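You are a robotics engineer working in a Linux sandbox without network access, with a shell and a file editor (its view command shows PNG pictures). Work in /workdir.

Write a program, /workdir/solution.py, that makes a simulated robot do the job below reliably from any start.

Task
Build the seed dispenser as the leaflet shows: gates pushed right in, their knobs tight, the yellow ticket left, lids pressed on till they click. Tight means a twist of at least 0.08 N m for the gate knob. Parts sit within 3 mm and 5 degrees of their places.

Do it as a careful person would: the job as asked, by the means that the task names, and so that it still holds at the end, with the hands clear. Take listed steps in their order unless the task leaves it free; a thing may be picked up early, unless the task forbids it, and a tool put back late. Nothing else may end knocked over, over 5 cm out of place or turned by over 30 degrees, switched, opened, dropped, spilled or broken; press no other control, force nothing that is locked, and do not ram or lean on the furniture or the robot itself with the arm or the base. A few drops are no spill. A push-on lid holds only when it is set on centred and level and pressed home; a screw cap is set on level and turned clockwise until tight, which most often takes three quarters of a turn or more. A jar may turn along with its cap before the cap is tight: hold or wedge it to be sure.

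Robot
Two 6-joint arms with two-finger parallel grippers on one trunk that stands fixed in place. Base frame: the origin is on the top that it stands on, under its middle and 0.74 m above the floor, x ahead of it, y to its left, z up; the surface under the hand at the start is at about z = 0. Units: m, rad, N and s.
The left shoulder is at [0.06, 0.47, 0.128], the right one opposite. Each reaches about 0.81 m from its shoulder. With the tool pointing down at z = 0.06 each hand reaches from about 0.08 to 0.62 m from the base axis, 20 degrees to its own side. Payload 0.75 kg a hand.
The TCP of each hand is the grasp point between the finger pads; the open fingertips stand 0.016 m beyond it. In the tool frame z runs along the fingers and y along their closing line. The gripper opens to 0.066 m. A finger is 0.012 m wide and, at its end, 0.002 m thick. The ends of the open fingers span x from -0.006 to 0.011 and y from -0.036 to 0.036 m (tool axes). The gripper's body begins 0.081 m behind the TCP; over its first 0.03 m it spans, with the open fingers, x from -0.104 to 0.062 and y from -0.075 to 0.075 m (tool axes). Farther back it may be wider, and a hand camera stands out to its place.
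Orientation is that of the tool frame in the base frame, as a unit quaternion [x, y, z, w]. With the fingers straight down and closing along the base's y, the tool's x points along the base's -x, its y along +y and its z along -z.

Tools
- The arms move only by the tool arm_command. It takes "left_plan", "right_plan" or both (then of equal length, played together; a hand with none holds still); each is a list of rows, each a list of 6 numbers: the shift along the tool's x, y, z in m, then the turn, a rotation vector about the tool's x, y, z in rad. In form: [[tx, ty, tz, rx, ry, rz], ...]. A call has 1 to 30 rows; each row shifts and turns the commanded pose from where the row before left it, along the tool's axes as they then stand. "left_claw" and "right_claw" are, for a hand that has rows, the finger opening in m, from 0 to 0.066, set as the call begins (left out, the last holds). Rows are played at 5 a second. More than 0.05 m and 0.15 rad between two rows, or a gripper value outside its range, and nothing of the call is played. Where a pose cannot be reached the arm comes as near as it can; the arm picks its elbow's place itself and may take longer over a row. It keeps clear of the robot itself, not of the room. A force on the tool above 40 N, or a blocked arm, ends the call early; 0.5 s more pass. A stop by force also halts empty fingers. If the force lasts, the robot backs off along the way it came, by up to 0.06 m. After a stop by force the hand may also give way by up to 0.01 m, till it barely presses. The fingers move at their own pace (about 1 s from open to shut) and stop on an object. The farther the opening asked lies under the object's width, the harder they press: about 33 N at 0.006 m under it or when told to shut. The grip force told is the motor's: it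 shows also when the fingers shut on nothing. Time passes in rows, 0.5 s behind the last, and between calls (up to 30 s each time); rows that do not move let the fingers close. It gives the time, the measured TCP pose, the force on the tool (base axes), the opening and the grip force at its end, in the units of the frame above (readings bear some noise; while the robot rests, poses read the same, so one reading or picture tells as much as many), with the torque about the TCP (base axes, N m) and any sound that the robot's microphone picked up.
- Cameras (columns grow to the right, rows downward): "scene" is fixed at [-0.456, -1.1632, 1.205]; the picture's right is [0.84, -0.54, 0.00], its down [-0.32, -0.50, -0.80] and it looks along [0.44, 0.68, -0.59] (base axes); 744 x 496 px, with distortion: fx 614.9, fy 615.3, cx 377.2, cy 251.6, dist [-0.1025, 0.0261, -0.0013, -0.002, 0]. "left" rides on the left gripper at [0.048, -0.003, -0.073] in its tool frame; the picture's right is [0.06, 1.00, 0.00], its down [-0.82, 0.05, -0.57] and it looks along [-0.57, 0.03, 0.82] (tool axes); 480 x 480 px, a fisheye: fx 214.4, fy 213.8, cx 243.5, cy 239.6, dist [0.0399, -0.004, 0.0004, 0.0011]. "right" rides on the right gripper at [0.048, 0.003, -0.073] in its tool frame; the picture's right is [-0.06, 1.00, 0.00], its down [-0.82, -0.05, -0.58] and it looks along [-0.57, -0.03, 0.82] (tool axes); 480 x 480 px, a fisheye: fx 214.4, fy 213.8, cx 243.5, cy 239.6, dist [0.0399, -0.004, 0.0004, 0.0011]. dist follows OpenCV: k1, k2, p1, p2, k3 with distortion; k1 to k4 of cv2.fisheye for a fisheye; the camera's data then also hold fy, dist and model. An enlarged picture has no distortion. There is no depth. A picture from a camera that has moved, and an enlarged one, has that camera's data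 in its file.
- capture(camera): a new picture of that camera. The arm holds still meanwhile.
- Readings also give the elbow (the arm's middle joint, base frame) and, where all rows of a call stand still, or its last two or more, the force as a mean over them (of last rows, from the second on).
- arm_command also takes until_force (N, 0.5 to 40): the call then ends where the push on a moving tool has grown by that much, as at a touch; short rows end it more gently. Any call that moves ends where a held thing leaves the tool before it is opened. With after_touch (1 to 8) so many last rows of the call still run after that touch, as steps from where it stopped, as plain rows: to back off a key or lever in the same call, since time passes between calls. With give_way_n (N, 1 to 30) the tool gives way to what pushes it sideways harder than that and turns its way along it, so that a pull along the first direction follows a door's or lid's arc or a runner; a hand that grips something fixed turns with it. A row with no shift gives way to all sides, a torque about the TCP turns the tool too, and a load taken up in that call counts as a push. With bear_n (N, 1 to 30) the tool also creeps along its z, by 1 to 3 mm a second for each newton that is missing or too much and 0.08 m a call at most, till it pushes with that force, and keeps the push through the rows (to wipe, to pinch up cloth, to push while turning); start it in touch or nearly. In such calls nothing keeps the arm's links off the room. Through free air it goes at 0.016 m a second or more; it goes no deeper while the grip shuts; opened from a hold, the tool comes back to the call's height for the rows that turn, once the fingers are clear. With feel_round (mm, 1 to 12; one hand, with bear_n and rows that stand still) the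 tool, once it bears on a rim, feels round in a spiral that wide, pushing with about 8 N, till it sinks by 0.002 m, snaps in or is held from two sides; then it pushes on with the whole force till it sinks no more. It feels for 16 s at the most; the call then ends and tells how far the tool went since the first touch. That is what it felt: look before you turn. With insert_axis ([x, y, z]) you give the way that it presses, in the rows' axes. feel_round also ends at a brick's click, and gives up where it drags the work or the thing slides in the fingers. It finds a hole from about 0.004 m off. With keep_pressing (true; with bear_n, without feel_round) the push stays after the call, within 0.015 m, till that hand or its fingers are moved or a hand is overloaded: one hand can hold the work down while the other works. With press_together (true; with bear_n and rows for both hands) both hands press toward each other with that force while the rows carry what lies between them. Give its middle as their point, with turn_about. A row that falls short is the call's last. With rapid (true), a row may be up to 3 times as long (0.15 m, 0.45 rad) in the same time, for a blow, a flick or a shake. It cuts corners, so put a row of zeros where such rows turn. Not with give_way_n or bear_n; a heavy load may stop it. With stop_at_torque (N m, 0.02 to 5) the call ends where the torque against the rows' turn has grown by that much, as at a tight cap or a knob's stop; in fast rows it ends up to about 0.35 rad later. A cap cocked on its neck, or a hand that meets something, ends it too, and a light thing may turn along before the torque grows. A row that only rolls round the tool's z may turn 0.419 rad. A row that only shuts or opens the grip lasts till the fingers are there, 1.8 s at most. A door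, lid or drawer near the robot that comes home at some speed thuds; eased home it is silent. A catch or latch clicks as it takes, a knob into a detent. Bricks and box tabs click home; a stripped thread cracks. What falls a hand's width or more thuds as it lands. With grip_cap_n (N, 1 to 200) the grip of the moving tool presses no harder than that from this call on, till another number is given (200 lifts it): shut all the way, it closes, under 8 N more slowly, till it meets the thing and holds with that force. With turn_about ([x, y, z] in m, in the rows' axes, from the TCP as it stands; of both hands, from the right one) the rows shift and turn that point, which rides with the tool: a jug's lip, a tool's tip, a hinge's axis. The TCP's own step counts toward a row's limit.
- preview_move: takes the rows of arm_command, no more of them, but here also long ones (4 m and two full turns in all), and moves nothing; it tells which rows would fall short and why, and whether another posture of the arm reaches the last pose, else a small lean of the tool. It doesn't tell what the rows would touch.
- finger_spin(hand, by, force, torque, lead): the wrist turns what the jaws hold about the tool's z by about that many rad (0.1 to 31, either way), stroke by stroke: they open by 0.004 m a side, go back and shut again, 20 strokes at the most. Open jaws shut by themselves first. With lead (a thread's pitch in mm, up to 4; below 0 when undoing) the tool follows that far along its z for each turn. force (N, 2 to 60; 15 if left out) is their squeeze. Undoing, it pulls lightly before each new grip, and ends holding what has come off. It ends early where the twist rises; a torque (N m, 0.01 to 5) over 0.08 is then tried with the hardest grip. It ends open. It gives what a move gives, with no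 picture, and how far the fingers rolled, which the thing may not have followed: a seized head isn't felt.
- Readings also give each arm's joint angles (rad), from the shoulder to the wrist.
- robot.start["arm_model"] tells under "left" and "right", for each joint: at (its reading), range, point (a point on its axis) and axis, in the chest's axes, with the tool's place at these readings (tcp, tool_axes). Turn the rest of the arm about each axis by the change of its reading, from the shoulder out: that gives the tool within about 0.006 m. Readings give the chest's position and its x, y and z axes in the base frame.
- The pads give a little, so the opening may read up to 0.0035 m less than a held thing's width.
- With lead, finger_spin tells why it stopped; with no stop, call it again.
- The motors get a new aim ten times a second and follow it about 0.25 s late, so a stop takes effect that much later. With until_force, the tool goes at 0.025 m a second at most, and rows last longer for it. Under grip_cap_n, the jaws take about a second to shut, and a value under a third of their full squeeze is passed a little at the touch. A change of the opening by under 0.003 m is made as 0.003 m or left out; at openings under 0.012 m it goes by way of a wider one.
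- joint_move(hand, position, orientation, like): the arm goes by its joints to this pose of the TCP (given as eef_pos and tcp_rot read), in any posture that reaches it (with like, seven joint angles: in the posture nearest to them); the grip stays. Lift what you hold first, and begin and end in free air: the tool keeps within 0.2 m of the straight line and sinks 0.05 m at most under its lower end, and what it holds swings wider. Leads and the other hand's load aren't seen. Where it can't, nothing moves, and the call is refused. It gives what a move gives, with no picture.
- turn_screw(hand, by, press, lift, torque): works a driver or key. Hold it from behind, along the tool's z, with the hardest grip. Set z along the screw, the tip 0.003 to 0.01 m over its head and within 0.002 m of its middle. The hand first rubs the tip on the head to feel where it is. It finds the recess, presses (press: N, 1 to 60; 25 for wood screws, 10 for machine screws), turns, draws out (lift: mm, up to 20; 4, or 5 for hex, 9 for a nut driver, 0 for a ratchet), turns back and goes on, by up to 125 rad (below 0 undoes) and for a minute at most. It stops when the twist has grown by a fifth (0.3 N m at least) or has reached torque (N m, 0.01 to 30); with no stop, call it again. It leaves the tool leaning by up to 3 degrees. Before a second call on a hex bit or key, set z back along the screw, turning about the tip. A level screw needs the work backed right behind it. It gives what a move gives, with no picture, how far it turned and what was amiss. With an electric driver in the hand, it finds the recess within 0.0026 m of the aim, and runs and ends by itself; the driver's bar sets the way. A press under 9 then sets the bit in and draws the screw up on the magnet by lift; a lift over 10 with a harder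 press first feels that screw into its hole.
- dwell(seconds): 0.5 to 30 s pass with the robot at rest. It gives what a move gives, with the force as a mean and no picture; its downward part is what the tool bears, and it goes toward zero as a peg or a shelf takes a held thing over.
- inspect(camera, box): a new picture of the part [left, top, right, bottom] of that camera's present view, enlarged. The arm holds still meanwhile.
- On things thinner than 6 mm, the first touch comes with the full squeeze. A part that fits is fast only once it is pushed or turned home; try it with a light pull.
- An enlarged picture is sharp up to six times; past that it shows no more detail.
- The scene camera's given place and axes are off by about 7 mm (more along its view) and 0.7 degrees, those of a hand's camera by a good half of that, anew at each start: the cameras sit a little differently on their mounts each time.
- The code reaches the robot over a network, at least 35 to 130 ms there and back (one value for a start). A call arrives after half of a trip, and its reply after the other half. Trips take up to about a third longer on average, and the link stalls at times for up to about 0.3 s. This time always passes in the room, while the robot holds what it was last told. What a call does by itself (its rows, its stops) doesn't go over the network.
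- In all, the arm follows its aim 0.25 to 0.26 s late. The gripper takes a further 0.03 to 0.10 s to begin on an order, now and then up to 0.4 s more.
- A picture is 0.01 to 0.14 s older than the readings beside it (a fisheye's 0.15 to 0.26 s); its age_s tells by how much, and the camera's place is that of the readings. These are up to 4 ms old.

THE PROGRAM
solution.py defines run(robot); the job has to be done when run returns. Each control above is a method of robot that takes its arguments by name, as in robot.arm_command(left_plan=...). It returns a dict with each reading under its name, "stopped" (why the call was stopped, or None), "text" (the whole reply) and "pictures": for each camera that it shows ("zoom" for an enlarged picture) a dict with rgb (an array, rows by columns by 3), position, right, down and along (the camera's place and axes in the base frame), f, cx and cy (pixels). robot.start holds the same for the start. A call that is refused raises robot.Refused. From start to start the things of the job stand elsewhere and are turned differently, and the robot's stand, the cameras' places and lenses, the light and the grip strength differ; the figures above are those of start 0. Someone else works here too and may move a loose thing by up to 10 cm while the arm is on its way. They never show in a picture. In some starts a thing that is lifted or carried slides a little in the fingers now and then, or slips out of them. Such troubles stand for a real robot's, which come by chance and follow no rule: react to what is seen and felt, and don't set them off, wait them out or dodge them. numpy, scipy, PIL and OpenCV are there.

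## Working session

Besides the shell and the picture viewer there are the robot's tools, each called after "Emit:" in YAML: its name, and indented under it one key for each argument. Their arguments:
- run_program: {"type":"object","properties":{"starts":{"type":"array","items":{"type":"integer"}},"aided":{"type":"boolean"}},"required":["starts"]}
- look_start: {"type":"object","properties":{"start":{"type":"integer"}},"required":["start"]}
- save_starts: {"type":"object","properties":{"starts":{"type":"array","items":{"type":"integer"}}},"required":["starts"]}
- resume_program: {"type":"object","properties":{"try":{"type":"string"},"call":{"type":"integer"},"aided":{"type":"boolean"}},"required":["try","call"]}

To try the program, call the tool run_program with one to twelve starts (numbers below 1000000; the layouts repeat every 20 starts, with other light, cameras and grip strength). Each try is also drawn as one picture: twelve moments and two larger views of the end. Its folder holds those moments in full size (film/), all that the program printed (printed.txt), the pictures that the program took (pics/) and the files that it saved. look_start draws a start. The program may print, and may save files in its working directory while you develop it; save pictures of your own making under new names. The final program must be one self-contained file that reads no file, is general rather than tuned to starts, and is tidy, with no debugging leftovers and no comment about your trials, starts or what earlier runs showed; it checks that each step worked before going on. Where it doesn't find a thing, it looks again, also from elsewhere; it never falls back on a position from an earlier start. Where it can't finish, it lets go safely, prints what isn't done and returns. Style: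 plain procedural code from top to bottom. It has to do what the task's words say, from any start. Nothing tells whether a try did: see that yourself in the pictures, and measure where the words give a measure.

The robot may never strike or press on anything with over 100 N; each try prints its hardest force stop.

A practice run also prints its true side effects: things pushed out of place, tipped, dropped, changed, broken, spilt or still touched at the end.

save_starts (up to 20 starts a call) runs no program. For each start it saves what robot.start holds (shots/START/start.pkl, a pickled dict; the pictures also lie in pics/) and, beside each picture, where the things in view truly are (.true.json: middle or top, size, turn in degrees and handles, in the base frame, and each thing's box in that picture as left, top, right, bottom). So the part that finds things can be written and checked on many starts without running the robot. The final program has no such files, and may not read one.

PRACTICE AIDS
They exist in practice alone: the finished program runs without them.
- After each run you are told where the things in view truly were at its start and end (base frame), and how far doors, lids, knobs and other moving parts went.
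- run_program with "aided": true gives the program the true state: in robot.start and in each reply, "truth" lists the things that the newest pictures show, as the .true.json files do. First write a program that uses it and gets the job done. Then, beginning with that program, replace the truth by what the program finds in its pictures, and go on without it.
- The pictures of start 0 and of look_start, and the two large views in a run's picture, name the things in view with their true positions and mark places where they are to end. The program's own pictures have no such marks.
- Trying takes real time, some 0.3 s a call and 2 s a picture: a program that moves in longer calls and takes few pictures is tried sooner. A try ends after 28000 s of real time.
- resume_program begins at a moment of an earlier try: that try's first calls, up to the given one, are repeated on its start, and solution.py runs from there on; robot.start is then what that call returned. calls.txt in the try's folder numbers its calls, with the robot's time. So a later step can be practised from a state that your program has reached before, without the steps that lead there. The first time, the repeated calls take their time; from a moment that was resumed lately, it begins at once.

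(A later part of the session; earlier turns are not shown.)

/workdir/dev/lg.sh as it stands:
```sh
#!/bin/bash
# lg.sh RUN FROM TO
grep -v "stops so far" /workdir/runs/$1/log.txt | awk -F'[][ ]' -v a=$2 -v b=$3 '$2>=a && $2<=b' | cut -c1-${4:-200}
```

```bash
cd /workdir && dev/lg.sh 045_start18 250 333 200 | grep -v "accept #" | head -120
```

```text
[251 356s]   LOOK grid True go 39.3 aside [ 0.4 -0.1  0. ] turn [ 0.6  0.5 -0.4]
[252 358s]     mv go 26.4 aside [ 1.  -0.6  0. ] turn [0.1 0.  0.1] F [1.1, -1.3, 1.5] M [0.04, 0.14, 0.01] e [ 0.  -0.7  0.5 -0.2 -0.7  0.4] op 46.9
[253 359s]     mv go 22.7 aside [0.3 0.5 0. ] turn [ 0.1 -0.   0.1] F [1.4, -1.5, 1.7] M [0.03, 0.11, 0.02] e [ 0.1 -0.6  0.4 -0.1 -0.6  0.3] op 46.9
[255 359s]   LOOK grid True go 22.4 aside [0.5 0.7 0. ] turn [ 0.2 -0.2  0.1]
[256 361s]     mv go 18.8 aside [-0.4  0.8  0. ] turn [ 0.2 -0.2  0.3] F [0.4, -0.7, 1.9] M [0.07, 0.11, 0.05] e [ 0.1 -0.3  0.1  0.  -0.3  0.1] op 46.9
[257 362s]     mv go 16.5 aside [-1.9  0.2  0. ] turn [ 0.2  0.3 -0.2] F [-0.7, 1.6, 0.9] M [0.11, -0.01, 0.06] e [ 0.2 -0.4 -0.3 -0.3 -0.4  0.6] op 46.9
[258 362s]     mv go 14.2 aside [-0.9  0.9  0. ] turn [ 0.3  0.5 -0.3] F [-2.5, 2.7, 0.9] M [0.09, 0.06, 0.03] e [ 0.1 -0.5 -0.4 -0.5 -0.4  0.7] op 46.9
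[259 363s]     mv go 13.6 aside [-0.3  1.   0. ] turn [ 0.4  0.3 -0.1] F [-3.3, 2.6, 0.0] M [0.07, 0.09, 0.02] e [ 0.1 -0.5 -0.5 -0.4 -0.5  0.8] op 46.9
[260 364s]     mv go 12.7 aside [0.2 0.5 0. ] turn [ 0.4  0.4 -0.1] F [-3.5, 3.9, -0.2] M [-0.04, 0.05, 0.03] e [ 0.2 -0.7 -0.4 -0.4 -0.7  0.9] op 46.9
[261 365s]     mv go 12.8 aside [0.3 0.4 0. ] turn [ 0.4  0.4 -0.1] F [-3.4, 4.0, 0.7] M [0.0, 0.06, 0.04] e [ 0.3 -0.7 -0.3 -0.4 -0.7  1. ] op 46.9
[262 366s]     mv go 12.6 aside [ 1.3 -1.4  0. ] turn [0.1 0.  0.4] F [-1.0, -1.1, 0.6] M [0.1, 0.19, 0.07] e [ 0.3 -0.8  0.1 -0.3 -0.6  0.5] op 46.9
[263 367s]     mv go 11.8 aside [ 1.2 -2.9  0. ] turn [-0.2 -0.2  0.4] F [0.2, -0.8, 6.7] M [-0.24, 0.26, 0.06] e [ 0.1 -0.8  0.4 -0.3 -0.3  0.1] op 46.9
[263 367s] ENTER grid True go 11.8 aside [ 1.2 -2.9  0. ] turn [-0.2 -0.2  0.4]
[263 367s] ENTER grid True go 11.8 aside [ 1.2 -2.9  0. ] turn [-0.2 -0.2  0.4]
[265 367s]   LOOK grid True go 12.5 aside [-0.9 -3.2  0. ] turn [-0.4  0.6  0.2]
[265 367s] ENTER grid True go 12.5 aside [-0.9 -3.2  0. ] turn [-0.4  0.6  0.2]
[266 369s]     mv go 12.4 aside [-0.9 -3.3  0. ] turn [-0.5  0.5  0.2] F [2.2, -3.0, 7.4] M [-0.44, 0.28, 0.11] e [-0.1 -0.7  0.4 -0.7  0.2  0. ] op 46.9
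[267 370s]     mv go 9.7 aside [-0.5 -3.4  0. ] turn [-0.7  0.3  0.4] F [-4.9, 3.0, 12.9] M [-0.55, 0.23, 0.0] e [-0.1  0.2  0.6 -0.6 -0.6 -0. ] op 46.9
[268 371s]     mv go 8.6 aside [-0.9 -3.5  0. ] turn [-0.7  0.1  0.4] F [-2.5, -0.6, 13.5] M [-0.69, 0.24, 0.01] e [-0.4  0.3  0.7 -0.7 -0.3 -0.6] op 47.3
[269 372s]     mv go 6.0 aside [-0.7 -3.6  0. ] turn [-0.8 -0.3  0.4] F [-5.3, 1.7, 21.6] M [-0.38, 0.26, 0.13] e [-0.5  1.   0.7 -0.6 -0.7 -0.5] op 47.3
[270 373s]     mv go 5.9 aside [-0.6 -3.7  0. ] turn [-0.9 -0.3  0.4] F [-6.5, 1.3, 23.4] M [-0.26, 0.23, 0.22] e [-0.8  1.1  0.9 -0.7 -0.6 -1.2] op 47.3
[271 374s]     mv go 5.9 aside [-0.6 -3.7  0. ] turn [-0.9 -0.5  0.3] F [-4.3, -0.9, 25.3] M [-0.28, 0.18, 0.26] e [-1.1  1.3  1.  -0.7 -0.1 -1.6] op 47.3
[272 374s]     mv go 5.9 aside [-0.6 -3.7  0. ] turn [-0.9 -0.5  0.3] F [-6.0, -0.4, 23.1] M [-0.72, 0.07, 0.21] e [-1.4  1.4  1.1 -0.8  0.1 -2. ] op 47.3
[273 376s]     mv go 6.0 aside [-0.6 -3.7  0. ] turn [-1.  -0.5  0.3] F [-1.6, 1.2, 0.8] M [-0.24, -0.17, -0.07] e [ 0.  -0.9 -0.4 -0.4  0.   0.2] op 47.3
[275 376s]   SHIFTED grid [-0.8 -0.5  1.3 -3.4  1.3  0.2]
[275 376s]   LOOK grid True go 7.5 aside [-1.6 -4.2  0. ] turn [-4.6  0.9  0.5]
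[276 378s]     mv go 10.5 aside [-1.4 -2.2  0. ] turn [-1.9  0.2  0.2] F [-3.6, 3.2, 3.3] M [-0.38, 0.11, -0.09] e [-0.1 -0.1 -0.8 -0.5  0.3  0.1] op 47.3
[277 380s]     mv go 9.2 aside [-1.6 -3.7  0. ] turn [-2.1 -0.   0.4] F [-6.9, 4.2, 13.2] M [-0.47, 0.18, 0.02] e [-0.2  0.5 -0.2 -0.6 -0.7  0. ] op 47.6
[278 380s]     mv go 5.9 aside [-1.4 -3.3  0. ] turn [-1.3 -0.1  0.2] F [-10.0, 7.4, 9.7] M [-1.16, -0.05, -0.12] e [-0.5  0.5 -0.5 -0.8  0.1 -0.3] op 47.6
[279 381s]     mv go 5.9 aside [-1.3 -3.3  0. ] turn [-1.3 -0.1  0.2] F [-12.1, 10.2, 17.8] M [-1.41, 0.28, -0.23] e [-0.5  1.   0.1 -0.9 -1.  -0.1] op 47.6
[280 382s]     mv go 5.9 aside [-1.4 -3.3  0. ] turn [-1.3 -0.   0.2] F [-13.1, 10.1, 19.5] M [-1.96, 0.46, -0.26] e [-0.7  1.2 -0.1 -1.4 -0.6 -0.4] op 47.6
[281 383s]     mv go 5.9 aside [-1.3 -3.1  0. ] turn [-1.1 -0.2  0.2] F [-15.7, 10.4, 18.7] M [-2.72, 0.28, -0.38] e [-1.   1.5 -0.2 -1.7 -0.3 -0.7] op 47.6
[282 384s]     mv go 5.9 aside [-1.3 -3.1  0. ] turn [-1.1 -0.1  0.3] F [-17.9, 12.1, 20.2] M [-2.71, 0.11, -0.26] e [-1.2  1.7 -0.2 -2.  -0.1 -1. ] op 47.6
[283 386s]     mv go 6.2 aside [-1.4 -2.2  0. ] turn [-0.7 -0.   0.1] F [-1.6, 2.2, 0.1] M [-0.02, -0.02, 0.0] e [ 0.  -0.9 -0.3 -0.2 -0.4  0.5] op 47.6
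[285 386s]   SHIFTED grid [ 1.9 -0.3  0.6 -2.8  1.3  0.5]
[285 386s]   LOOK grid True go 7.3 aside [ 0.1 -2.5  0. ] turn [-4.1  1.5  0.5]
[286 388s]     mv go 7.2 aside [0.5 0.6 0. ] turn [-2.3  0.7  0.7] F [-4.8, 6.3, 1.7] M [-1.48, 0.36, -0.33] e [ 0.5 -0.2 -0.9 -0.9  0.7  0.6] op 47.6
[287 389s]     mv go 7.1 aside [0.4 0.5 0. ] turn [-2.3  0.7  0.7] F [-12.0, 12.1, 13.3] M [-2.29, 0.13, -0.55] e [ 0.5  0.4 -0.3 -1.1 -0.5  0.9] op 47.6
[288 390s]     mv go 7.8 aside [0.6 0.5 0. ] turn [-1.7  0.2  1.1] F [-14.6, 16.9, 13.8] M [-3.41, 0.43, -0.79] e [ 0.9  1.  -0.8 -1.6 -0.   0.5] op 47.9
[289 390s]     mv go 8.4 aside [0.6 0.2 0. ] turn [-1.1  0.   1.2] F [-16.2, 20.2, 16.7] M [-3.56, 0.55, -0.71] e [ 1.1  1.3 -0.9 -1.8 -0.  -0.2] op 47.9
[290 391s]     mv go 8.9 aside [ 0.8 -0.   0. ] turn [-0.9 -0.1  1.3] F [-15.2, 18.8, 19.5] M [-3.72, 0.89, -0.66] e [ 1.2  1.6 -0.8 -2.  -0.2 -0.7] op 47.9
[291 393s]     mv go 8.9 aside [ 1.1 -0.2  0. ] turn [-0.8  0.   1. ] F [-4.6, 5.0, 2.7] M [-2.17, -0.43, -0.76] e [ 0.  -1.  -0.2 -0.4 -0.1  0.6] op 47.9
[293 393s]   NO MATCH #190 r ['foot', 'pan'] (np.float64(0.17), 1070)
[293 393s]   NO MATCH #191 r ['pan'] (np.float64(0.27), 244)
[293 393s]   LOOK grid True go 8.6 aside [ 0.2 -0.2  0. ] turn [-1.   0.2  0.7]
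[294 394s]     mv go 8.9 aside [0.2 0.6 0. ] turn [-0.8  0.4  0.6] F [-3.4, 5.1, -4.8] M [-2.0, -0.35, -0.58] e [ 0.3 -1.  -0.5 -0.8  0.4  0.6] op 47.9
[295 396s]     mv go 8.3 aside [0.3 0.6 0. ] turn [-1.2  0.3  0.7] F [-10.9, 12.3, 15.2] M [-3.06, 0.42, -0.96] e [ 0.4  0.5 -0.2 -1.2 -0.5  1.2] op 47.9
[296 397s]     mv go 8.3 aside [0.4 0.5 0. ] turn [-1.1  0.2  0.7] F [-14.4, 16.1, 15.3] M [-3.46, 0.73, -0.9] e [ 0.7  1.  -0.7 -1.7 -0.   1.2] op 47.9
[297 398s]     mv go 9.1 aside [0.7 0.  0. ] turn [-0.8 -0.1  0.8] F [-15.5, 18.9, 18.5] M [-3.7, 0.94, -0.83] e [ 0.8  1.3 -0.7 -1.8 -0.1  0.9] op 47.9
[298 398s]     mv go 9.4 aside [0.6 0.3 0. ] turn [-0.3 -0.   0.8] F [-17.5, 20.3, 20.1] M [-3.76, 0.79, -0.89] e [ 0.9  1.4 -0.3 -1.8 -0.7  0.4] op 47.9
[299 400s]     mv go 9.1 aside [ 0.2 -0.   0. ] turn [-0.5  0.2  0.9] F [-6.0, 6.9, -2.5] M [-1.91, -0.67, -0.54] e [ 0.1 -0.9 -0.4 -0.7  0.1  0.5] op 47.6
[301 400s]   NO MATCH #196 r ['foot', 'pan'] (np.float64(0.15), 1048)
[301 400s]   NO MATCH #197 r ['pan'] (np.float64(0.1), 214)
[301 400s]   LOOK grid True go 9.0 aside [-0.2 -0.1  0. ] turn [-0.9  0.1  0.6]
[302 401s]     mv go 9.2 aside [-0.2 -0.2  0. ] turn [-0.8  0.2  0.7] F [-3.6, 5.2, -8.7] M [-1.76, -0.31, -0.36] e [ 0.2 -0.9 -0.7 -1.   0.5  0.2] op 47.9
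[303 403s]     mv go 9.2 aside [-0.1 -0.3  0. ] turn [-0.8  0.2  0.7] F [-11.8, 12.9, 11.6] M [-2.86, 0.01, -0.8] e [ 0.2  0.3  0.1 -1.2 -0.9  0.8] op 47.6
[304 404s]     mv go 9.2 aside [-0.1 -0.3  0. ] turn [-0.8  0.2  0.7] F [-12.9, 13.9, 16.8] M [-3.11, 0.25, -0.76] e [ 0.3  0.6 -0.1 -1.6 -0.9  0.5] op 47.6
[305 404s]     mv go 9.1 aside [ 0.1 -0.4  0. ] turn [-0.8  0.1  0.6] F [-13.2, 13.6, 17.1] M [-3.19, 0.72, -0.75] e [ 0.4  0.9 -0.2 -1.9 -0.8  0.5] op 47.6
[306 405s]     mv go 9.3 aside [ 0.5 -0.6  0. ] turn [-0.8 -0.2  0.7] F [-12.0, 12.4, 17.3] M [-3.35, 1.05, -0.66] e [ 0.5  1.2 -0.2 -2.  -0.5  0.1] op 47.6
[307 406s]     mv go 8.9 aside [-0.4 -1.   0. ] turn [-0.9  0.1  0.9] F [-4.5, 5.9, -5.2] M [-1.77, -0.66, -0.52] e [ 0.  -0.9 -0.4 -0.6 -0.   0.2] op 47.6
[309 406s]   NO MATCH #202 r ['foot', 'pan'] (np.float64(0.15), 1046)
[309 406s]   NO MATCH #203 r ['pan'] (np.float64(0.09), 213)
[309 406s]   LOOK grid True go 8.7 aside [-0.3 -1.   0. ] turn [-1.1 -0.   0.7]
[310 408s]     mv go 8.9 aside [-0.4 -1.1  0. ] turn [-1.1  0.   0.6] F [-3.0, 4.3, -8.6] M [-1.77, -0.22, -0.31] e [ 0.1 -0.9 -0.8 -1.   0.7 -0.1] op 47.6
[311 409s]     mv go 8.9 aside [-0.4 -1.1  0. ] turn [-1.1  0.   0.7] F [-11.5, 13.1, 11.5] M [-2.9, -0.09, -0.77] e [ 0.1  0.4 -0.  -1.2 -0.7  0.5] op 47.6
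[312 410s]     mv go 8.9 aside [-0.3 -1.1  0. ] turn [-1.   0.   0.6] F [-15.2, 15.9, 13.1] M [-3.34, -0.02, -0.7] e [ 0.2  0.6 -0.3 -1.6 -0.4  0.1] op 47.6
[313 411s]     mv go 9.0 aside [-0.1 -1.1  0. ] turn [-1.  -0.1  0.6] F [-12.1, 11.5, 14.5] M [-3.32, 0.91, -0.54] e [ 0.2  1.  -0.3 -1.9 -0.3 -0.1] op 47.6
[314 412s]     mv go 9.1 aside [-0.1 -1.2  0. ] turn [-0.9 -0.2  0.6] F [-13.5, 14.1, 16.6] M [-3.56, 0.78, -0.64] e [ 0.2  1.3 -0.4 -2.1 -0.2 -0.4] op 47.6
[315 413s]     mv go 8.6 aside [-0.6 -1.7  0. ] turn [-1.1  0.1  0.8] F [-4.6, 5.8, -4.1] M [-1.75, -0.86, -0.5] e [ 0.  -1.  -0.3 -0.6 -0.   0.2] op 47.6
[317 413s]   NO MATCH #208 r ['foot', 'pan'] (np.float64(0.16), 1030)
[317 413s]   NO MATCH #209 r ['pan'] (np.float64(0.06), 186)
[317 413s]   LOOK grid True go 8.7 aside [-0.4 -1.7  0. ] turn [-1.1 -0.1  0.7]
[318 415s]     mv go 8.7 aside [-0.6 -1.7  0. ] turn [-1.2  0.   0.7] F [-2.5, 4.1, -5.1] M [-2.07, -0.17, -0.48] e [ 0.1 -1.  -0.7 -1.1  0.8 -0.2] op 47.6
[319 416s]     mv go 8.6 aside [-0.4 -1.7  0. ] turn [-1.2 -0.1  0.6] F [-11.7, 11.7, 13.6] M [-2.97, -0.06, -0.73] e [ 0.1  0.3 -0.  -1.1 -0.5  0.4] op 47.6
[320 417s]     mv go 8.6 aside [-0.4 -1.7  0. ] turn [-1.2 -0.1  0.6] F [-12.7, 11.7, 13.4] M [-3.14, 0.25, -0.61] e [ 0.1  0.7 -0.3 -1.6 -0.1 -0. ] op 47.6
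[321 418s]     mv go 8.7 aside [-0.3 -1.8  0. ] turn [-1.2 -0.2  0.7] F [-12.7, 12.7, 14.3] M [-3.5, 0.56, -0.63] e [ 0.1  1.  -0.4 -1.9  0.1 -0.4] op 47.6
[322 419s]     mv go 8.9 aside [-0.2 -2.   0. ] turn [-1.  -0.3  0.8] F [-10.9, 11.7, 15.9] M [-3.77, 0.9, -0.59] e [-0.   1.2 -0.3 -2.   0.2 -1. ] op 47.6
[323 420s]     mv go 8.5 aside [-0.7 -2.2  0. ] turn [-1.1 -0.1  0.9] F [-5.3, 5.7, -2.3] M [-1.88, -0.8, -0.55] e [-0.  -0.9 -0.4 -0.4  0.   0.2] op 47.6
[325 420s]   NO MATCH #214 r ['foot', 'pan'] (np.float64(0.19), 1014)
[325 420s]   NO MATCH #215 r ['pan'] (np.float64(0.04), 173)
[325 420s]   LOOK grid True go 8.6 aside [-0.5 -2.1  0. ] turn [-1.  -0.1  0.8]
[326 422s]     mv go 8.6 aside [-0.6 -2.2  0. ] turn [-1.1 -0.1  0.9] F [-1.0, 1.0, -3.0] M [-2.0, -0.46, -0.43] e [-0.1 -0.9 -0.8 -0.8  0.9 -0.4] op 47.6
[327 423s]     mv go 8.5 aside [-0.5 -2.2  0. ] turn [-1.1 -0.1  0.9] F [-11.3, 10.5, 13.2] M [-2.96, -0.07, -0.72] e [-0.1  0.3 -0.1 -0.9 -0.4  0.1] op 47.6
[328 424s]     mv go 8.5 aside [-0.4 -2.2  0. ] turn [-1.1 -0.1  0.9] F [-12.8, 12.7, 12.9] M [-3.32, -0.35, -0.71] e [-0.2  0.5 -0.  -1.3 -0.2 -0.5] op 47.6
[329 425s]     mv go 8.7 aside [-0.4 -2.2  0. ] turn [-1.1 -0.1  0.9] F [-13.1, 11.4, 13.4] M [-3.53, 0.05, -0.54] e [-0.2  0.8  0.1 -1.7 -0.1 -0.9] op 47.6
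[330 426s]     mv go 8.6 aside [-0.4 -2.2  0. ] turn [-1.1 -0.2  0.8] F [-10.9, 8.4, 18.0] M [-3.47, 0.27, -0.46] e [-0.3  1.   0.  -1.9  0.1 -1.3] op 47.6
[331 427s]     mv go 8.1 aside [-1.7 -2.9  0. ] turn [-1.5  0.1  1.5] F [-6.8, 6.2, -5.4] M [-1.54, -1.04, -0.37] e [ 0.  -0.9 -0.4 -0.8  0.  -0.3] op 47.6
[333 427s]   NO MATCH #218 l ['foot', 'pan'] (np.float64(0.29), 583)
[333 427s]   NO MATCH #219 l ['pan'] (np.float64(0.34), 129)
[333 427s]   NO MATCH #220 r ['foot', 'pan'] (np.float64(0.23), 957)
[333 427s]   NO MATCH #221 r ['pan'] (np.float64(0.07), 122)
[333 427s] PRINT Trouble: the dispenser is not where it was.
[333 427s] RECOVER {'left': (['grid'], 0.0476), 'right': ([], 0.066)} {'foot'}
[333 427s] CHECKPOINT trouble call 333 real 765 cpu 55
```

```bash
cd /workdir && dev/lg.sh 047_start18 426 445 200; sed -n 330,445p runs/047_start18/calls.txt | cut -c1-150 | head -30; cat dev/ph.py | head -40; cat dev/z_dev.py | head -150
```

```text
[426 579s]   PLAN grid inf cpu 35
[426 579s] PRINT Trouble: there is no room to set the grid down.
[426 579s] RECOVER {'left': (['grid'], 0.0483), 'right': ([], 0.066)} set()
[426 579s] CHECKPOINT trouble call 426 real 779 cpu 35
[430 585s]   PLAN grid inf cpu 36
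[430 585s] PRINT Trouble: there is no room to set the grid down.
[436 600s] PRINT Trouble: the right arm has no free way.
[436 600s] RECOVER {'left': ([], 0.0602), 'right': ([], 0.066)} set()
[436 600s] CHECKPOINT trouble call 436 real 812 cpu 42
[440 609s] PRINT Not done: the grid.
[440 609s] PRINT Not done: the bracket.
[440 609s] PRINT Not done: the right spout.
[440 609s] PRINT 3 of 6 parts are mounted.
[440 609s] PRINT END mounted 3 real 820 cpu 42
330 425.8 s arm_command
331 427.2 s arm_command
332 427.3 s inspect
333 427.4 s inspect
334 428.3 s arm_command
335 429.5 s arm_command
336 430.4 s arm_command
337 431.6 s arm_command
338 433.2 s arm_command
339 434.6 s arm_command
340 436.6 s arm_command
341 437.4 s joint_move
342 438.4 s arm_command
343 439.7 s arm_command
344 440.7 s arm_command
345 441.9 s arm_command
346 443.6 s arm_command
347 450.8 s arm_command
348 451.6 s arm_command
349 458.0 s arm_command
350 458.1 s inspect
351 464.2 s arm_command
352 464.3 s inspect
353 472.9 s arm_command
354 472.9 s inspect
355 481.7 s arm_command
356 483.0 s arm_command
357 484.5 s arm_command
358 485.7 s arm_command
359 487.3 s arm_command
import sys,pickle,glob
sys.path.insert(0,'/workdir');sys.path.insert(0,'/workdir/dev')
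import numpy as np
import solution as S
def ph(run,call):
    if isinstance(run,int): run='%03d_*'%run
    st,rep,v=pickle.load(open(glob.glob('/workdir/runs/%s/ph/%d.pkl'%(run,call))[0],'rb'))
    vars(S.state).update(st);vars(S.state).setdefault('in_vain',[]);S.state.reply=rep;S.refresh()
    return S.prepare(v)
def ob(run,call,name):
    v=ph(run,call);return [v,S.inv(S.where(v['hand']+' camera'))@S.where(name)]
# ================================================================ dev instrumentation
import time, pickle, os, traceback
from PIL import Image
np.set_printoptions(precision=2,suppress=True,linewidth=200)
DEV=SimpleNamespace(calls=0,shots=[],t0=time.time(),cpu0=time.process_time(),moves=[],n=0,verbose=False)
U6=np.array([1e3,1e3,1e3,1/DEG,1/DEG,1/DEG])
class Counted:
    def __init__(s,r): s.r=r; s.start=r.start; s.Refused=r.Refused
    def __getattr__(s,k):
        f=getattr(s.r,k)
        def g(**a):
            DEV.calls+=1; r=f(**a)
            if k!='inspect':
                extra=[l for l in r['text'].split('\n') if not l.startswith(('clock','left_','right_','chest','left joints','right joints','truth'))]
                if extra: log('   >',k,' | '.join(extra)[:400])
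            return r
        return g
import builtins
def log(*a):
    with open('log.txt','a') as f: builtins.print('[%d %.0fs]'%(DEV.calls,state.reply['clock'] if hasattr(state,'reply') else 0),*a,file=f)
def print(*a): log('PRINT',*a);builtins.print('[%d]'%DEV.calls,*a,flush=True)
def show(T): return np.r_[T[:3,3]*1e3,Rotation.from_matrix(T[:3,:3]).as_euler('ZYX',degrees=True)[::-1]]
def draw(view,model,T,label,prior=None):
    im=(255*(view['rgb']/255.)**.75).astype(np.uint8)[::-1,::-1].copy()
    C=where(view['hand']+' camera') if 'eye0' not in view else view['eye0']
    for P,col in ((prior,(0,255,255)),(T,(255,0,0))):
        if P is None: continue
        s=sight(view,model,inv(C)@P)
        for x,y in np.round(479-s['uv']).astype(int)[::1 if P is T else 4]: im[y,x]=col
    cv2.putText(im,label,(3,14),0,.45,(255,0,255),1)
    DEV.n+=1;os.makedirs('ov',exist_ok=True);Image.fromarray(im).save('ov/%04d_%d.jpg'%(DEV.n,DEV.calls),quality=92)
_accept=accept
def accept(view,name,found,floor,centre):
    d=untwist(inv(where(name))@found['pose']);sd=np.sqrt(np.diag(relative(name,view['hand']+' camera')[1]))
    log('  accept #%d'%DEV.n,view['hand'][0],name,'m=%.2f n=%d'%(found['match'],found['count']),'d',(d*U6).round(1),'sd',(sd*U6).round(1))
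    _accept(view,name,found,floor,centre)
_sense=sense
def sense(view,names,*a,**k):
    DEV.last=None;m=_sense(view,names,*a,**k)
    if not m: log('  NO MATCH #%d'%DEV.n,view['hand'][0],names[:2],DEV.last)
    return m
_fit_in=fit_in
def fit_in(view,model,T,cov,blockers,start=None):
    f=_fit_in(view,model,T,cov,blockers,start)
    DEV.last=(round(f['match'],2),f['count'])
    if not getattr(DEV,'quiet',0) and start is not T: draw(view,model,f['pose'],'%d %s m=%.2f n=%d'%(DEV.n+1,view['hand'],f['match'],f['count']),T)
    return f
_guesses=guesses
def guesses(view,model,*a):
    DEV.quiet=1;r=_guesses(view,model,*a);DEV.quiet=0
    log('  guesses',['%.2f@%d,%d,%d'%(f['match'],*show(f['pose'])[[0,1,5]]) for f in r])
    if r: draw(view,model,r[0]['pose'],'%d sweep %.2f'%(DEV.n+1,r[0]['match']))
    return r
_send=send
def send(hand,path,*a,**k):
    q0=state.q[hand];_send(hand,path,*a,**k)
    if DEV.verbose and hand=='left' and DEV.verbose[0] in state.parent:
        s=DEV.verbose
        if state.parent[s[0]]==hand and not getattr(DEV,'screw',0): o=offset_from(*s);log('    mv go %.1f aside %s turn %s F %s M %s e %s op %.1f'%(o[0]*1e3,(o[1]*1e3).round(1),(o[2]/DEG).round(1),state.reply[hand+'_force'],state.reply[hand+'_moment'],((state.aim[hand]-state.q[hand])/DEG).round(1),opening_of(hand)*1e3))
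    DEV.moves.append((DEV.calls,hand,q0,state.q[hand],state.aim[hand],state.reply[hand+'_force'],state.reply[hand+'_moment']))
def report():
    for n in state.slot:
        if n=='probe': continue
        v=state.value[n];sd=np.sqrt(np.diag(state.cov)[state.slot[n]])
        if v.ndim==1: print('  ',n.ljust(14),v/DEG,sd/DEG)
        else: print('  ',n.ljust(14),str(state.parent[n]).ljust(9),show(v).round(1),(sd*U6).round(1))
def checkpoint(tag):
    os.makedirs('ck',exist_ok=True)
    pickle.dump({k:v for k,v in vars(state).items() if k!='robot'},open('ck/%d.pkl'%DEV.calls,'wb'))
    log('CHECKPOINT',tag,'call',DEV.calls,'real %.0f cpu %.0f'%(time.time()-DEV.t0,time.process_time()-DEV.cpu0))
def restore(robot,path):
    vars(state).update(pickle.load(open(path,'rb')));state.robot=robot
    for k,v in dict(way={h:np.zeros(6) for h in HANDS},droop={h:np.zeros(6) for h in HANDS},furniture=[(POLE,np.eye(4))],astray=set(),unsure=set(),clicked=False,grip={},doubts=[],in_vain=[],keep_out=[],tickets={1:'ticket 1',-1:'ticket 2'}).items(): vars(state).setdefault(k,v)
    state.furniture=[(POLE,np.eye(4))]+[(ARM_FOOT,pose(*SHOULDER[h][:2])) for h in HANDS]+[(LEAFLET_STAND,U) for m,U in state.furniture[1:] if m['high'][0]>.25]
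    if not state.mounted: state.mounted={('foot',0):'foot'}
    for (k,s),n in state.mounted.items():
        if k in('bracket','spout'): state.value[n]=seat_for(k,s).pose
    for h in HANDS:
        for n in held_in(h): loosen(n,spread(1.5,1.5))
    DEV.calls=int(os.path.basename(path)[:-4]);note(robot.start)
def finish():
    pickle.dump(DEV.moves,open('moves.pkl','wb'));print('END mounted',len(state.mounted)-1,'real %.0f cpu %.0f'%(time.time()-DEV.t0,time.process_time()-DEV.cpu0))
def wrap(fname,before=None,after=None):
    f=globals()[fname]
    def g(*a,**k):
        if before: before(*a,**k)
        r=f(*a,**k)
        if after: after(r,*a,**k)
        return r
    globals()[fname]=g
def gdesc(g):
    T=g.tool@inv(PINCH);return 'grip %s yaw %d tilt %d'%((T[:3,3]*1e3).round(),round(np.degrees(np.arctan2(T[1,1],T[0,1]))-90+180)%360-180,round(np.degrees(np.arccos(-T[2,2]))))
def osum(name,seat):
    o=offset_from(name,seat);return 'go %.1f aside %s turn %s'%(o[0]*1e3,(o[1]*1e3).round(1),(o[2]/DEG).round(1))
wrap('grasp',lambda h,n,g,t:log('GRASP',h,n,gdesc(g),show(where(n)).round()),lambda r,h,n,g,t:log('  opening %.1f'%(opening_of(h)*1e3),'grip',state.reply[h+'_gripper_force']))
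wrap('check_held',None,lambda r,h,n:log('  in hand',show(PINCH@state.value[n]@state.grip[h].tool@inv(PINCH)).round(1)))
wrap('make_room',lambda n,g:log('MAKE ROOM',n))
wrap("take_aslant",lambda n:log("BY EDGE",n),lambda r,n:log("BY EDGE",r))
wrap('put_down',lambda h,n,T:log('PUT',h,n,show(T).round()))
def _inst(h,n,s): DEV.verbose=(n,s);checkpoint('holding '+n)
wrap('install',_inst)
wrap('look_at_joint',None,lambda r,n,s:log('  LOOK',n,r,osum(n,s)))
wrap('has_entered',None,lambda r,n,s,*a:log('ENTER',n,r,osum(n,s)) if is_near(n,s) else 0)
wrap('mount',lambda s:log('STEP',s.kind,s.side),lambda r,s:checkpoint('done %s %d'%(s.kind,s.side)))
wrap('survey',None,lambda r:(log('TICKETS',state.tickets),checkpoint('survey')))
wrap('sits_right',None,lambda r,n,s,*a:log('  SITS',n,r,a,'proud %.1f'%(1e3*((carry(inv(short_of(s,0))@where(n),corners_of(MODELS[kind_of(n)]))-corners_of(MODELS[kind_of(n)]))@s.out).max()),osum(n,s)))
def _scr(*a): DEV.screw=1
def _scr2(*a): DEV.screw=0
wrap('screw_on',_scr,_scr2)
wrap('roll',None,lambda r,h,a,s,**k:log('    roll %.2f'%a,r,osum(*DEV.verbose),'Mz',state.reply[h+'_moment'][2]) if a>0 else 0)
def _ph(v,*a,**k):
    DEV.view=v
    os.makedirs('ph',exist_ok=True)
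    pickle.dump(({k:v for k,v in vars(state).items() if k not in('robot','reply')},{k:x for k,x in state.reply.items() if k!='pictures'},{k:x for k,x in v.items() if k not in('tone',)}),open('ph/%d.pkl'%DEV.calls,'wb'))
wrap('photograph',None,_ph)
def _bel(n,p,v,c):
    if n in state.things and state.parent.get(n)==p and p is not None and getattr(DEV,'tog',0): log('  SHIFTED',n,(untwist(inv(state.value[n])@v)*U6).round(1))
wrap('believe',_bel)
def _t1(*a): DEV.tog=1
def _t0(*a): DEV.tog=0
wrap('sense_together',_t1,_t0)
wrap('recover',lambda *a:(log('RECOVER',{h:(held_in(h),opening_of(h)) for h in HANDS},state.astray),checkpoint('trouble')))
wrap('search',None,lambda r,n,a,*k:log('SEARCH',n,show(a)[[0,1,5]].round(),'left',r))
def _sf(r,v,n,a,reach,lean):
    m=body_of(with_contents(n))
    log('STRAY #%d'%(DEV.n+1),n,show(a)[[0,1,5]].round(),reach,['%.2f/%.2f %s %s'%(f['match'],f['merit'],(carry(f['pose'],middle_of(m))*1e3).round(),show(f['pose'])[3:].round()) for f in r[:3]])
    if r: draw(dict(v,eye0=v['eye']),m,r[0]['pose'],'%d stray %.2f'%(DEV.n+1,r[0]['merit']))
wrap('examine',None,lambda r,*a:log('EXAMINE',r))
wrap('stray_fits',None,_sf)
wrap('support_for',None,lambda r,v,n,T:log('  support',n,'%.0f'%r))
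wrap('push_gate',lambda s:(log('PUSH GATE',s.side),setattr(DEV,'verbose',False)))
wrap('find_again',lambda n:log('FIND AGAIN',n,show(where(n)).round()),lambda r,n:(log('FOUND',n,show(where(n)).round()),checkpoint('found '+n)))
wrap('plan_moves',None,lambda r,n,*a:log('  PLAN',n,'%.1f'%r.cost,*((r.hand,gdesc(r.grip) if hasattr(r.grip,'tilt') else 'held',r.last) if r.cost<np.inf else ()),'cpu %.0f'%(time.process_time()-DEV.cpu0)))
_run,_start_beliefs,_survey=run,start_beliefs,survey
def steps(robot,ck,last=99):
    robot=Counted(robot)
    globals()['LEAFLET']=LEAFLET[:last] if isinstance(last,int) else last
    if ck:
        globals()['start_beliefs']=lambda r:restore(r,ck)
        globals()['survey']=lambda:recover() if getattr(DEV,'rec',0) else None
    try: _run(robot)
    except Exception as e: log(traceback.format_exc());print('ENDED BY',repr(e))
    finish()
```

```bash
cd /workdir && cat src/f_move.py
```

```text
# ---------------------------------------------------------------- moving

# How far a joint's command goes before the joint turns back.
FRICTION = np.array([0.08, 0, 0.15, 0.15, 0.15, 0.15]) * DEG
# How far a joint hangs below its command for each N m that it bears, by what it last did.
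SAG_LIFTING, SAG_RESTING, SAG_LOWERING = 0.25 * DEG, 0.12 * DEG, 0.05 * DEG
PARKED = {"left": pointing(0.27, 0.42, 0.26), "right": pointing(0.25, -0.36, 0.26)}


def note(reply):
    state.reply = reply
    state.clicked = state.clicked or any(sound in reply["text"] for sound in ("click", "snap"))
    for hand in HANDS:
        state.q[hand] = read_joints(reply, hand)
    refresh()
    return reply


def joints_to(hand, T):
    """The joint readings at which the tool is truly at T, or None if it is out of reach."""
    wanted = T
    for attempt in range(3):
        q = joints_for(hand, wanted)
        if q is None:
            return None
        wanted = wanted @ inv(true_tool(hand, q)) @ T
    return joints_for(hand, wanted)


def reach_for(hand, T):
    q = joints_to(hand, T)
    if q is None:
        raise Trouble("the %s arm can't reach where it has to" % hand)
    return q


def span(hand, a, b):
    """How far the tool's far ends move between two sets of joint angles."""
    d = untwist(inv(tool_at(hand, a)) @ tool_at(hand, b))
    return max(np.linalg.norm(d[:3]), 0.25 * np.linalg.norm(d[3:]), 0.25 * np.abs(b - a).max())


def subdivide(hand, path, step):
    points = [path[0]]
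    for end in path[1:]:
        start = points[-1]
        middle = (start + end) / 2
        count = int(np.ceil((span(hand, start, middle) + span(hand, middle, end)) / step - 1e-6))
        points += [start + (end - start) * (k + 1) / count for k in range(count)]
    return points


def lose_aim(hand):
    """After a stop, or a move that the robot made by itself, its command is known only roughly."""
    state.aim[hand] = state.q[hand]
    state.unsure.add(hand)


def regain_aim(hand):
    if hand in state.unsure:
        state.unsure.remove(hand)
        T, state.aim[hand] = tool_at(hand, state.q[hand]), state.q[hand]
        note(state.robot.joint_move(hand=hand, position=T[:3, 3].tolist(),
                                    orientation=Rotation.from_matrix(T[:3, :3]).as_quat().tolist()))


def play(hand, rows, **settings):
    """Plays some rows. Tells whether a limit on the torque ended them; any other stop is trouble."""
    reply = note(state.robot.arm_command(**{hand + "_plan": rows}, **settings))
    if reply["stopped"] or "out of reach" in reply["text"]:
        lose_aim(hand)
        if "stop_at_torque" not in settings or "torque" not in str(reply["stopped"]):
            raise Trouble("the %s arm was stopped: %s" % (hand, reply["stopped"] or "out of reach"))
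    return bool(reply["stopped"])


def send(hand, path, step=0.025, rest=0, claw=None):
    """Commands the arm along joint angles, at most step a row, and then rests for some rows."""
    poses = [tool_at(hand, q) for q in subdivide(hand, [state.aim[hand]] + list(path), step)]
    rows = [untwist(inv(a) @ b).tolist() for a, b in zip(poses, poses[1:])] + [[0.0] * 6] * max(rest, 2 - len(poses))
    for first in range(0, len(rows), 30):
        play(hand, rows[first:first + 30], **({} if claw is None else {hand + "_claw": float(np.clip(claw, 0, 0.066))}))
    state.aim[hand] = path[-1]


def set_claw(hand, opening):
    send(hand, [state.aim[hand]], rest=2, claw=opening)
    for attempt in range(4):
        before = opening_of(hand)
        send(hand, [state.aim[hand]])
        if abs(opening_of(hand) - before) < 0.0004:
            break


def shoulder_slack(hand, way):
    """How far the shoulder's command has to go before the joint follows it down (way 1) or up (way -1)."""
    sag, load = (state.q[hand] - state.aim[hand])[1], weight_on_joints(hand, state.q[hand])[1]
    return way * max(0, way * (sag - load * (SAG_LOWERING if way > 0 else 0.95 * SAG_LIFTING)))


def slack(hand, change):
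    """What a change of the joints needs on top to get over their friction."""
    way = np.sign(change) * (np.abs(change) > np.array([0.02, 0.1, 0.02, 0.02, 0.02, 0.02]) * DEG)
    extra = np.where(way != state.way[hand], way * FRICTION, 0)
    state.way[hand] = np.where(way != 0, way, state.way[hand])
    extra[1] = shoulder_slack(hand, way[1])
    return extra


def nudge(hand, T, point=(0, 0, 0)):
    """Moves the command by as much as a point of the tool is off its place at the true pose T.
    The shoulder turns back only with a jerk, so the other joints make small moves of that kind for it."""
    here = where(hand)
    skewed = untwist(inv(here) @ T)[3:]
    U = here @ twist(np.r_[0, 0, 0, 0.7 * skewed * max(0, 1 - 0.25 * DEG / (np.linalg.norm(skewed) + 1e-9))])
    U[:3, 3] += carry(T, point) - carry(U, point)
    change = reach_for(hand, U) - reach_for(hand, here)
    if abs(change[1]) < 0.4 * DEG and abs(shoulder_slack(hand, np.sign(change[1]))) > 0.7 * DEG:
        J = jacobian(hand, state.q[hand])
        J = np.vstack([J[:3] - skew(here[:3, :3] @ point) @ J[3:], 0.06 * J[3:]])
        change = np.linalg.lstsq(J * [1, 0, 1, 1, 1, 1], J @ change, rcond=None)[0]
    send(hand, [state.aim[hand] + change + slack(hand, change)], 0.01)


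def steer(hand, T, point=(0, 0, 0), within=1.0, tries=5):
    """Brings a point of the tool to within so many mm of its place at the pose T."""
    for attempt in range(tries):
        if np.abs(carry(T, point) - carry(where(hand), point)).max() < within * MM:
            break
        nudge(hand, T, point)


def glide(hand, T, step=0.012, rest=0):
    """A straight move to the true pose T."""
    start = where(hand)
    change = untwist(inv(start) @ T)
    count = max(1, int(np.ceil(max(np.linalg.norm(change[:3]), 0.25 * np.linalg.norm(change[3:])) / step)))
    path = [reach_for(hand, start @ twist(change * k / count)) for k in range(count + 1)]
    offset = state.aim[hand] - path[0] + slack(hand, path[-1] - path[0])
    send(hand, [q + offset for q in path[1:]], 0.03, rest)


def relax(hand):
    """Takes the push off the arm, so that it doesn't spring when the fingers open."""
    sag = SAG_RESTING * weight_on_joints(hand, state.q[hand]) * [0, 1, 1, 0, 0, 0]
    send(hand, [state.q[hand] + state.droop[hand] - sag], 0.006)


def raised(T, height):
    return pose(0, 0, height) @ T


def backed(T, distance):
    return T @ pose(0, 0, -distance)


# ---------------------------------------------------------------- keeping clear

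def as_obstacles(bodies):
    """Bodies with the bounds that make a quick first test."""
    return {"bodies": [(model, inv(T)) for model, T in bodies],
            "low": np.array([carry(T, corners_of(model)).min(0) for model, T in bodies]),
            "high": np.array([carry(T, corners_of(model)).max(0) for model, T in bodies])}


def obstacles_for(hand, but=(), other_arm=True, extra=()):
    """All that a hand must not meet."""
    bodies = thing_bodies(list(but) + held_in(hand)) + state.furniture + state.keep_out + list(extra)
    return as_obstacles(bodies + (arm_bodies(other_hand(hand)) if other_arm else []))


def some_points(model):
    return model["points"][::max(1, len(model["points"]) // 200)]


def gap_to(model, points, enough):
    points = points[((points > model["low"] - enough) & (points < model["high"] + enough)).all(1)]
    return (model["planes"][:, :, :3] @ points.T + model["planes"][:, :, 3:]).max(1).min() if len(points) else enough


def clearance(bodies, obstacles, enough=0.02, floor=True):
    """The least gap between some bodies and the obstacles or the table, told up to enough."""
    least = enough
    for model, T in bodies:
        points = carry(T, some_points(model))
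        least = min(least, points[:, 2].min() if floor else least)
        near = (obstacles["low"] < points.max(0) + enough).all(1) & (obstacles["high"] > points.min(0) - enough).all(1)
        for k in np.flatnonzero(near):
            other, back = obstacles["bodies"][k]
            least = min(least, gap_to(other, carry(back, points), enough),
                        gap_to(model, carry(inv(back @ T), some_points(other)), enough))
    return least


def arm_clearance(hand, q, obstacles, opening=None):
    T = true_tool(hand, q)
    bodies = hand_bodies(T, opening_of(hand) if opening is None else opening) + link_bodies(hand, q)
    return clearance(bodies + [(MODELS[kind_of(name)], T @ state.value[name]) for name in held_in(hand)], obstacles, 0.03)


def is_folded(hand, q):
    """Whether a posture has the hand at the arm's own shoulder or upper link, or the wrist over the waist's axis."""
    T, places, _ = arm_frames(hand, q)
    outward = np.array([np.cos(q[0]), MIRROR[hand][0] * np.sin(q[0]), 0])
    return (places[3] - places[0]) @ outward < 0.06 or np.linalg.norm(carry(T, PALM["points"]) - places[0], axis=1).min() < 0.095 \
        or q[2] > 2 and clearance(hand_bodies(T, 0.066), as_obstacles(link_bodies(hand, q)[:1]), 0.04, False) < 0.03


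def lifted(q, angle):
    """The same posture with the upper arm drawn back, which raises the hand and brings it in."""
    return (q + np.array([0, -1, 0.25, 0, 0.5, 0]) * angle).clip(LOWEST, HIGHEST)


def straightened(path, free):
    """A path without its needless corners, and without its start."""
    if len(path) < 2:
        return []
    farthest = next((k for k in range(len(path) - 1, 1, -1) if free(path[0], path[k])), 1)
    return [path[farthest]] + straightened(path[farthest:], free)


def wander(start, goal, free):
    """A way between two postures, found by growing a random tree from each, or None."""
    dice, trees = np.random.default_rng(0), ([[start]], [[goal]])
    for count in range(500):
        grown, other = trees[count % 2], trees[1 - count % 2]
        target = lifted(dice.normal((start + goal) / 2, 0.5), 0.3).clip(LOWEST + [0, 0, 0.2, 0, 2.2, 0], HIGHEST)
        way = min(grown, key=lambda w: np.linalg.norm(w[-1] - target))
        q = way[-1] + (target - way[-1]) * min(1, dice.uniform(0.1, 0.5) / np.linalg.norm(target - way[-1]))
        if free(way[-1], q):
            grown.append(way + [q])
            back = min(other, key=lambda w: np.linalg.norm(w[-1] - q))
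            if free(q, back[-1]):
                whole = (grown[-1] + back[::-1])[::-1 if count % 2 else 1]
                return straightened(whole, free)
    return None


def find_path(hand, goal):
    """Joint angles by which the arm gets to the goal in free air, or None."""
    start, obstacles = state.q[hand], obstacles_for(hand)
    ends = [(true_tool(hand, q)[:3, 3], arm_clearance(hand, q, obstacles)) for q in (start, goal)]

    def free(a, b):
        for q in subdivide(hand, [a, b], 0.015)[1:]:
            at = true_tool(hand, q)[:3, 3]
            needed = min([0.024] + [0.7 * gap + 0.12 * np.linalg.norm(at - end) - 0.001 for end, gap in ends])
            if arm_clearance(hand, q, obstacles) < needed or is_folded(hand, q) and not is_folded(hand, start):
                return False
        return True

    def ways_out(q):
        ways = []
        for back, up in ((0, 0), (0.06, 0), (0.13, 0), (0, 0.07), (0, 0.14)):
            first = joints_for(hand, raised(backed(tool_at(hand, q), back), up)) if back or up else q
            if first is not None and free(q, first):
                for angle in (0, 0.1, 0.2, 0.35, 0.5, 0.7, 0.9):
                    if not free(first, lifted(first, angle)):
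                        break
                    ways.append((3 * (back + up) + angle, [first, lifted(first, angle)]))
        return ways

    if free(start, goal):
        return [goal]
    pairs = [(a + b, out, home) for (a, out), (b, home) in product(ways_out(start), ways_out(goal))]
    for _, out, home in sorted(pairs, key=lambda pair: pair[0])[:150]:
        if free(out[-1], home[-1]):
            return out + home[::-1] + [goal]
    return wander(start, goal, free)


def make_way(hand, goal):
    """A path to the goal. Where there is none, the other arm gets out of the way and this one rises from between things."""
    for attempt in range(4):
        path = find_path(hand, goal)
        if path is not None:
            return path
        obstacles, higher = obstacles_for(hand), [joints_to(hand, raised(where(hand), 0.01 * k)) for k in range(1, 5)]
        needed = min(0.005, arm_clearance(hand, state.q[hand], obstacles) - 0.002)
        if not state.parked[other_hand(hand)]:
            park(other_hand(hand))
        elif all(q is not None and arm_clearance(hand, q, obstacles) > needed for q in higher):
            glide(hand, raised(where(hand), 0.04), 0.008, rest=2)
        else:
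            break
    raise Trouble("the %s arm has no free way" % hand)


def travel(hand, T, claw=None):
    """Takes the tool through free air to the true pose T."""
    regain_aim(hand)
    goal = reach_for(hand, T)
    path = make_way(hand, goal)
    state.parked[hand] = False
    path = subdivide(hand, [state.q[hand]] + path, 0.028)
    last = path[max(0, len(path) - 2)]
    path = path[:-1] + [last + (goal - last) * share for share in (0.6, 0.9, 1)]
    send(hand, [q - np.where(q < before, SAG_LIFTING, SAG_LOWERING) * weight_on_joints(hand, q) * [0, 1, 1, 0, 0, 0]
                for before, q in zip(path, path[1:])], 0.035, 2, claw)
    if span(hand, goal, state.q[hand]) > 0.03:
        lose_aim(hand)
        raise Trouble("the %s arm is held up" % hand)
    state.way[hand] = np.sign(goal - last)
    state.droop[hand] = (goal - state.q[hand]) * [0, 0, 0, 1, 1, 1]


def park(hand):
    if not state.parked[hand]:
        state.parked[hand] = True
        travel(hand, PARKED[hand])
        state.parked[hand] = True
```

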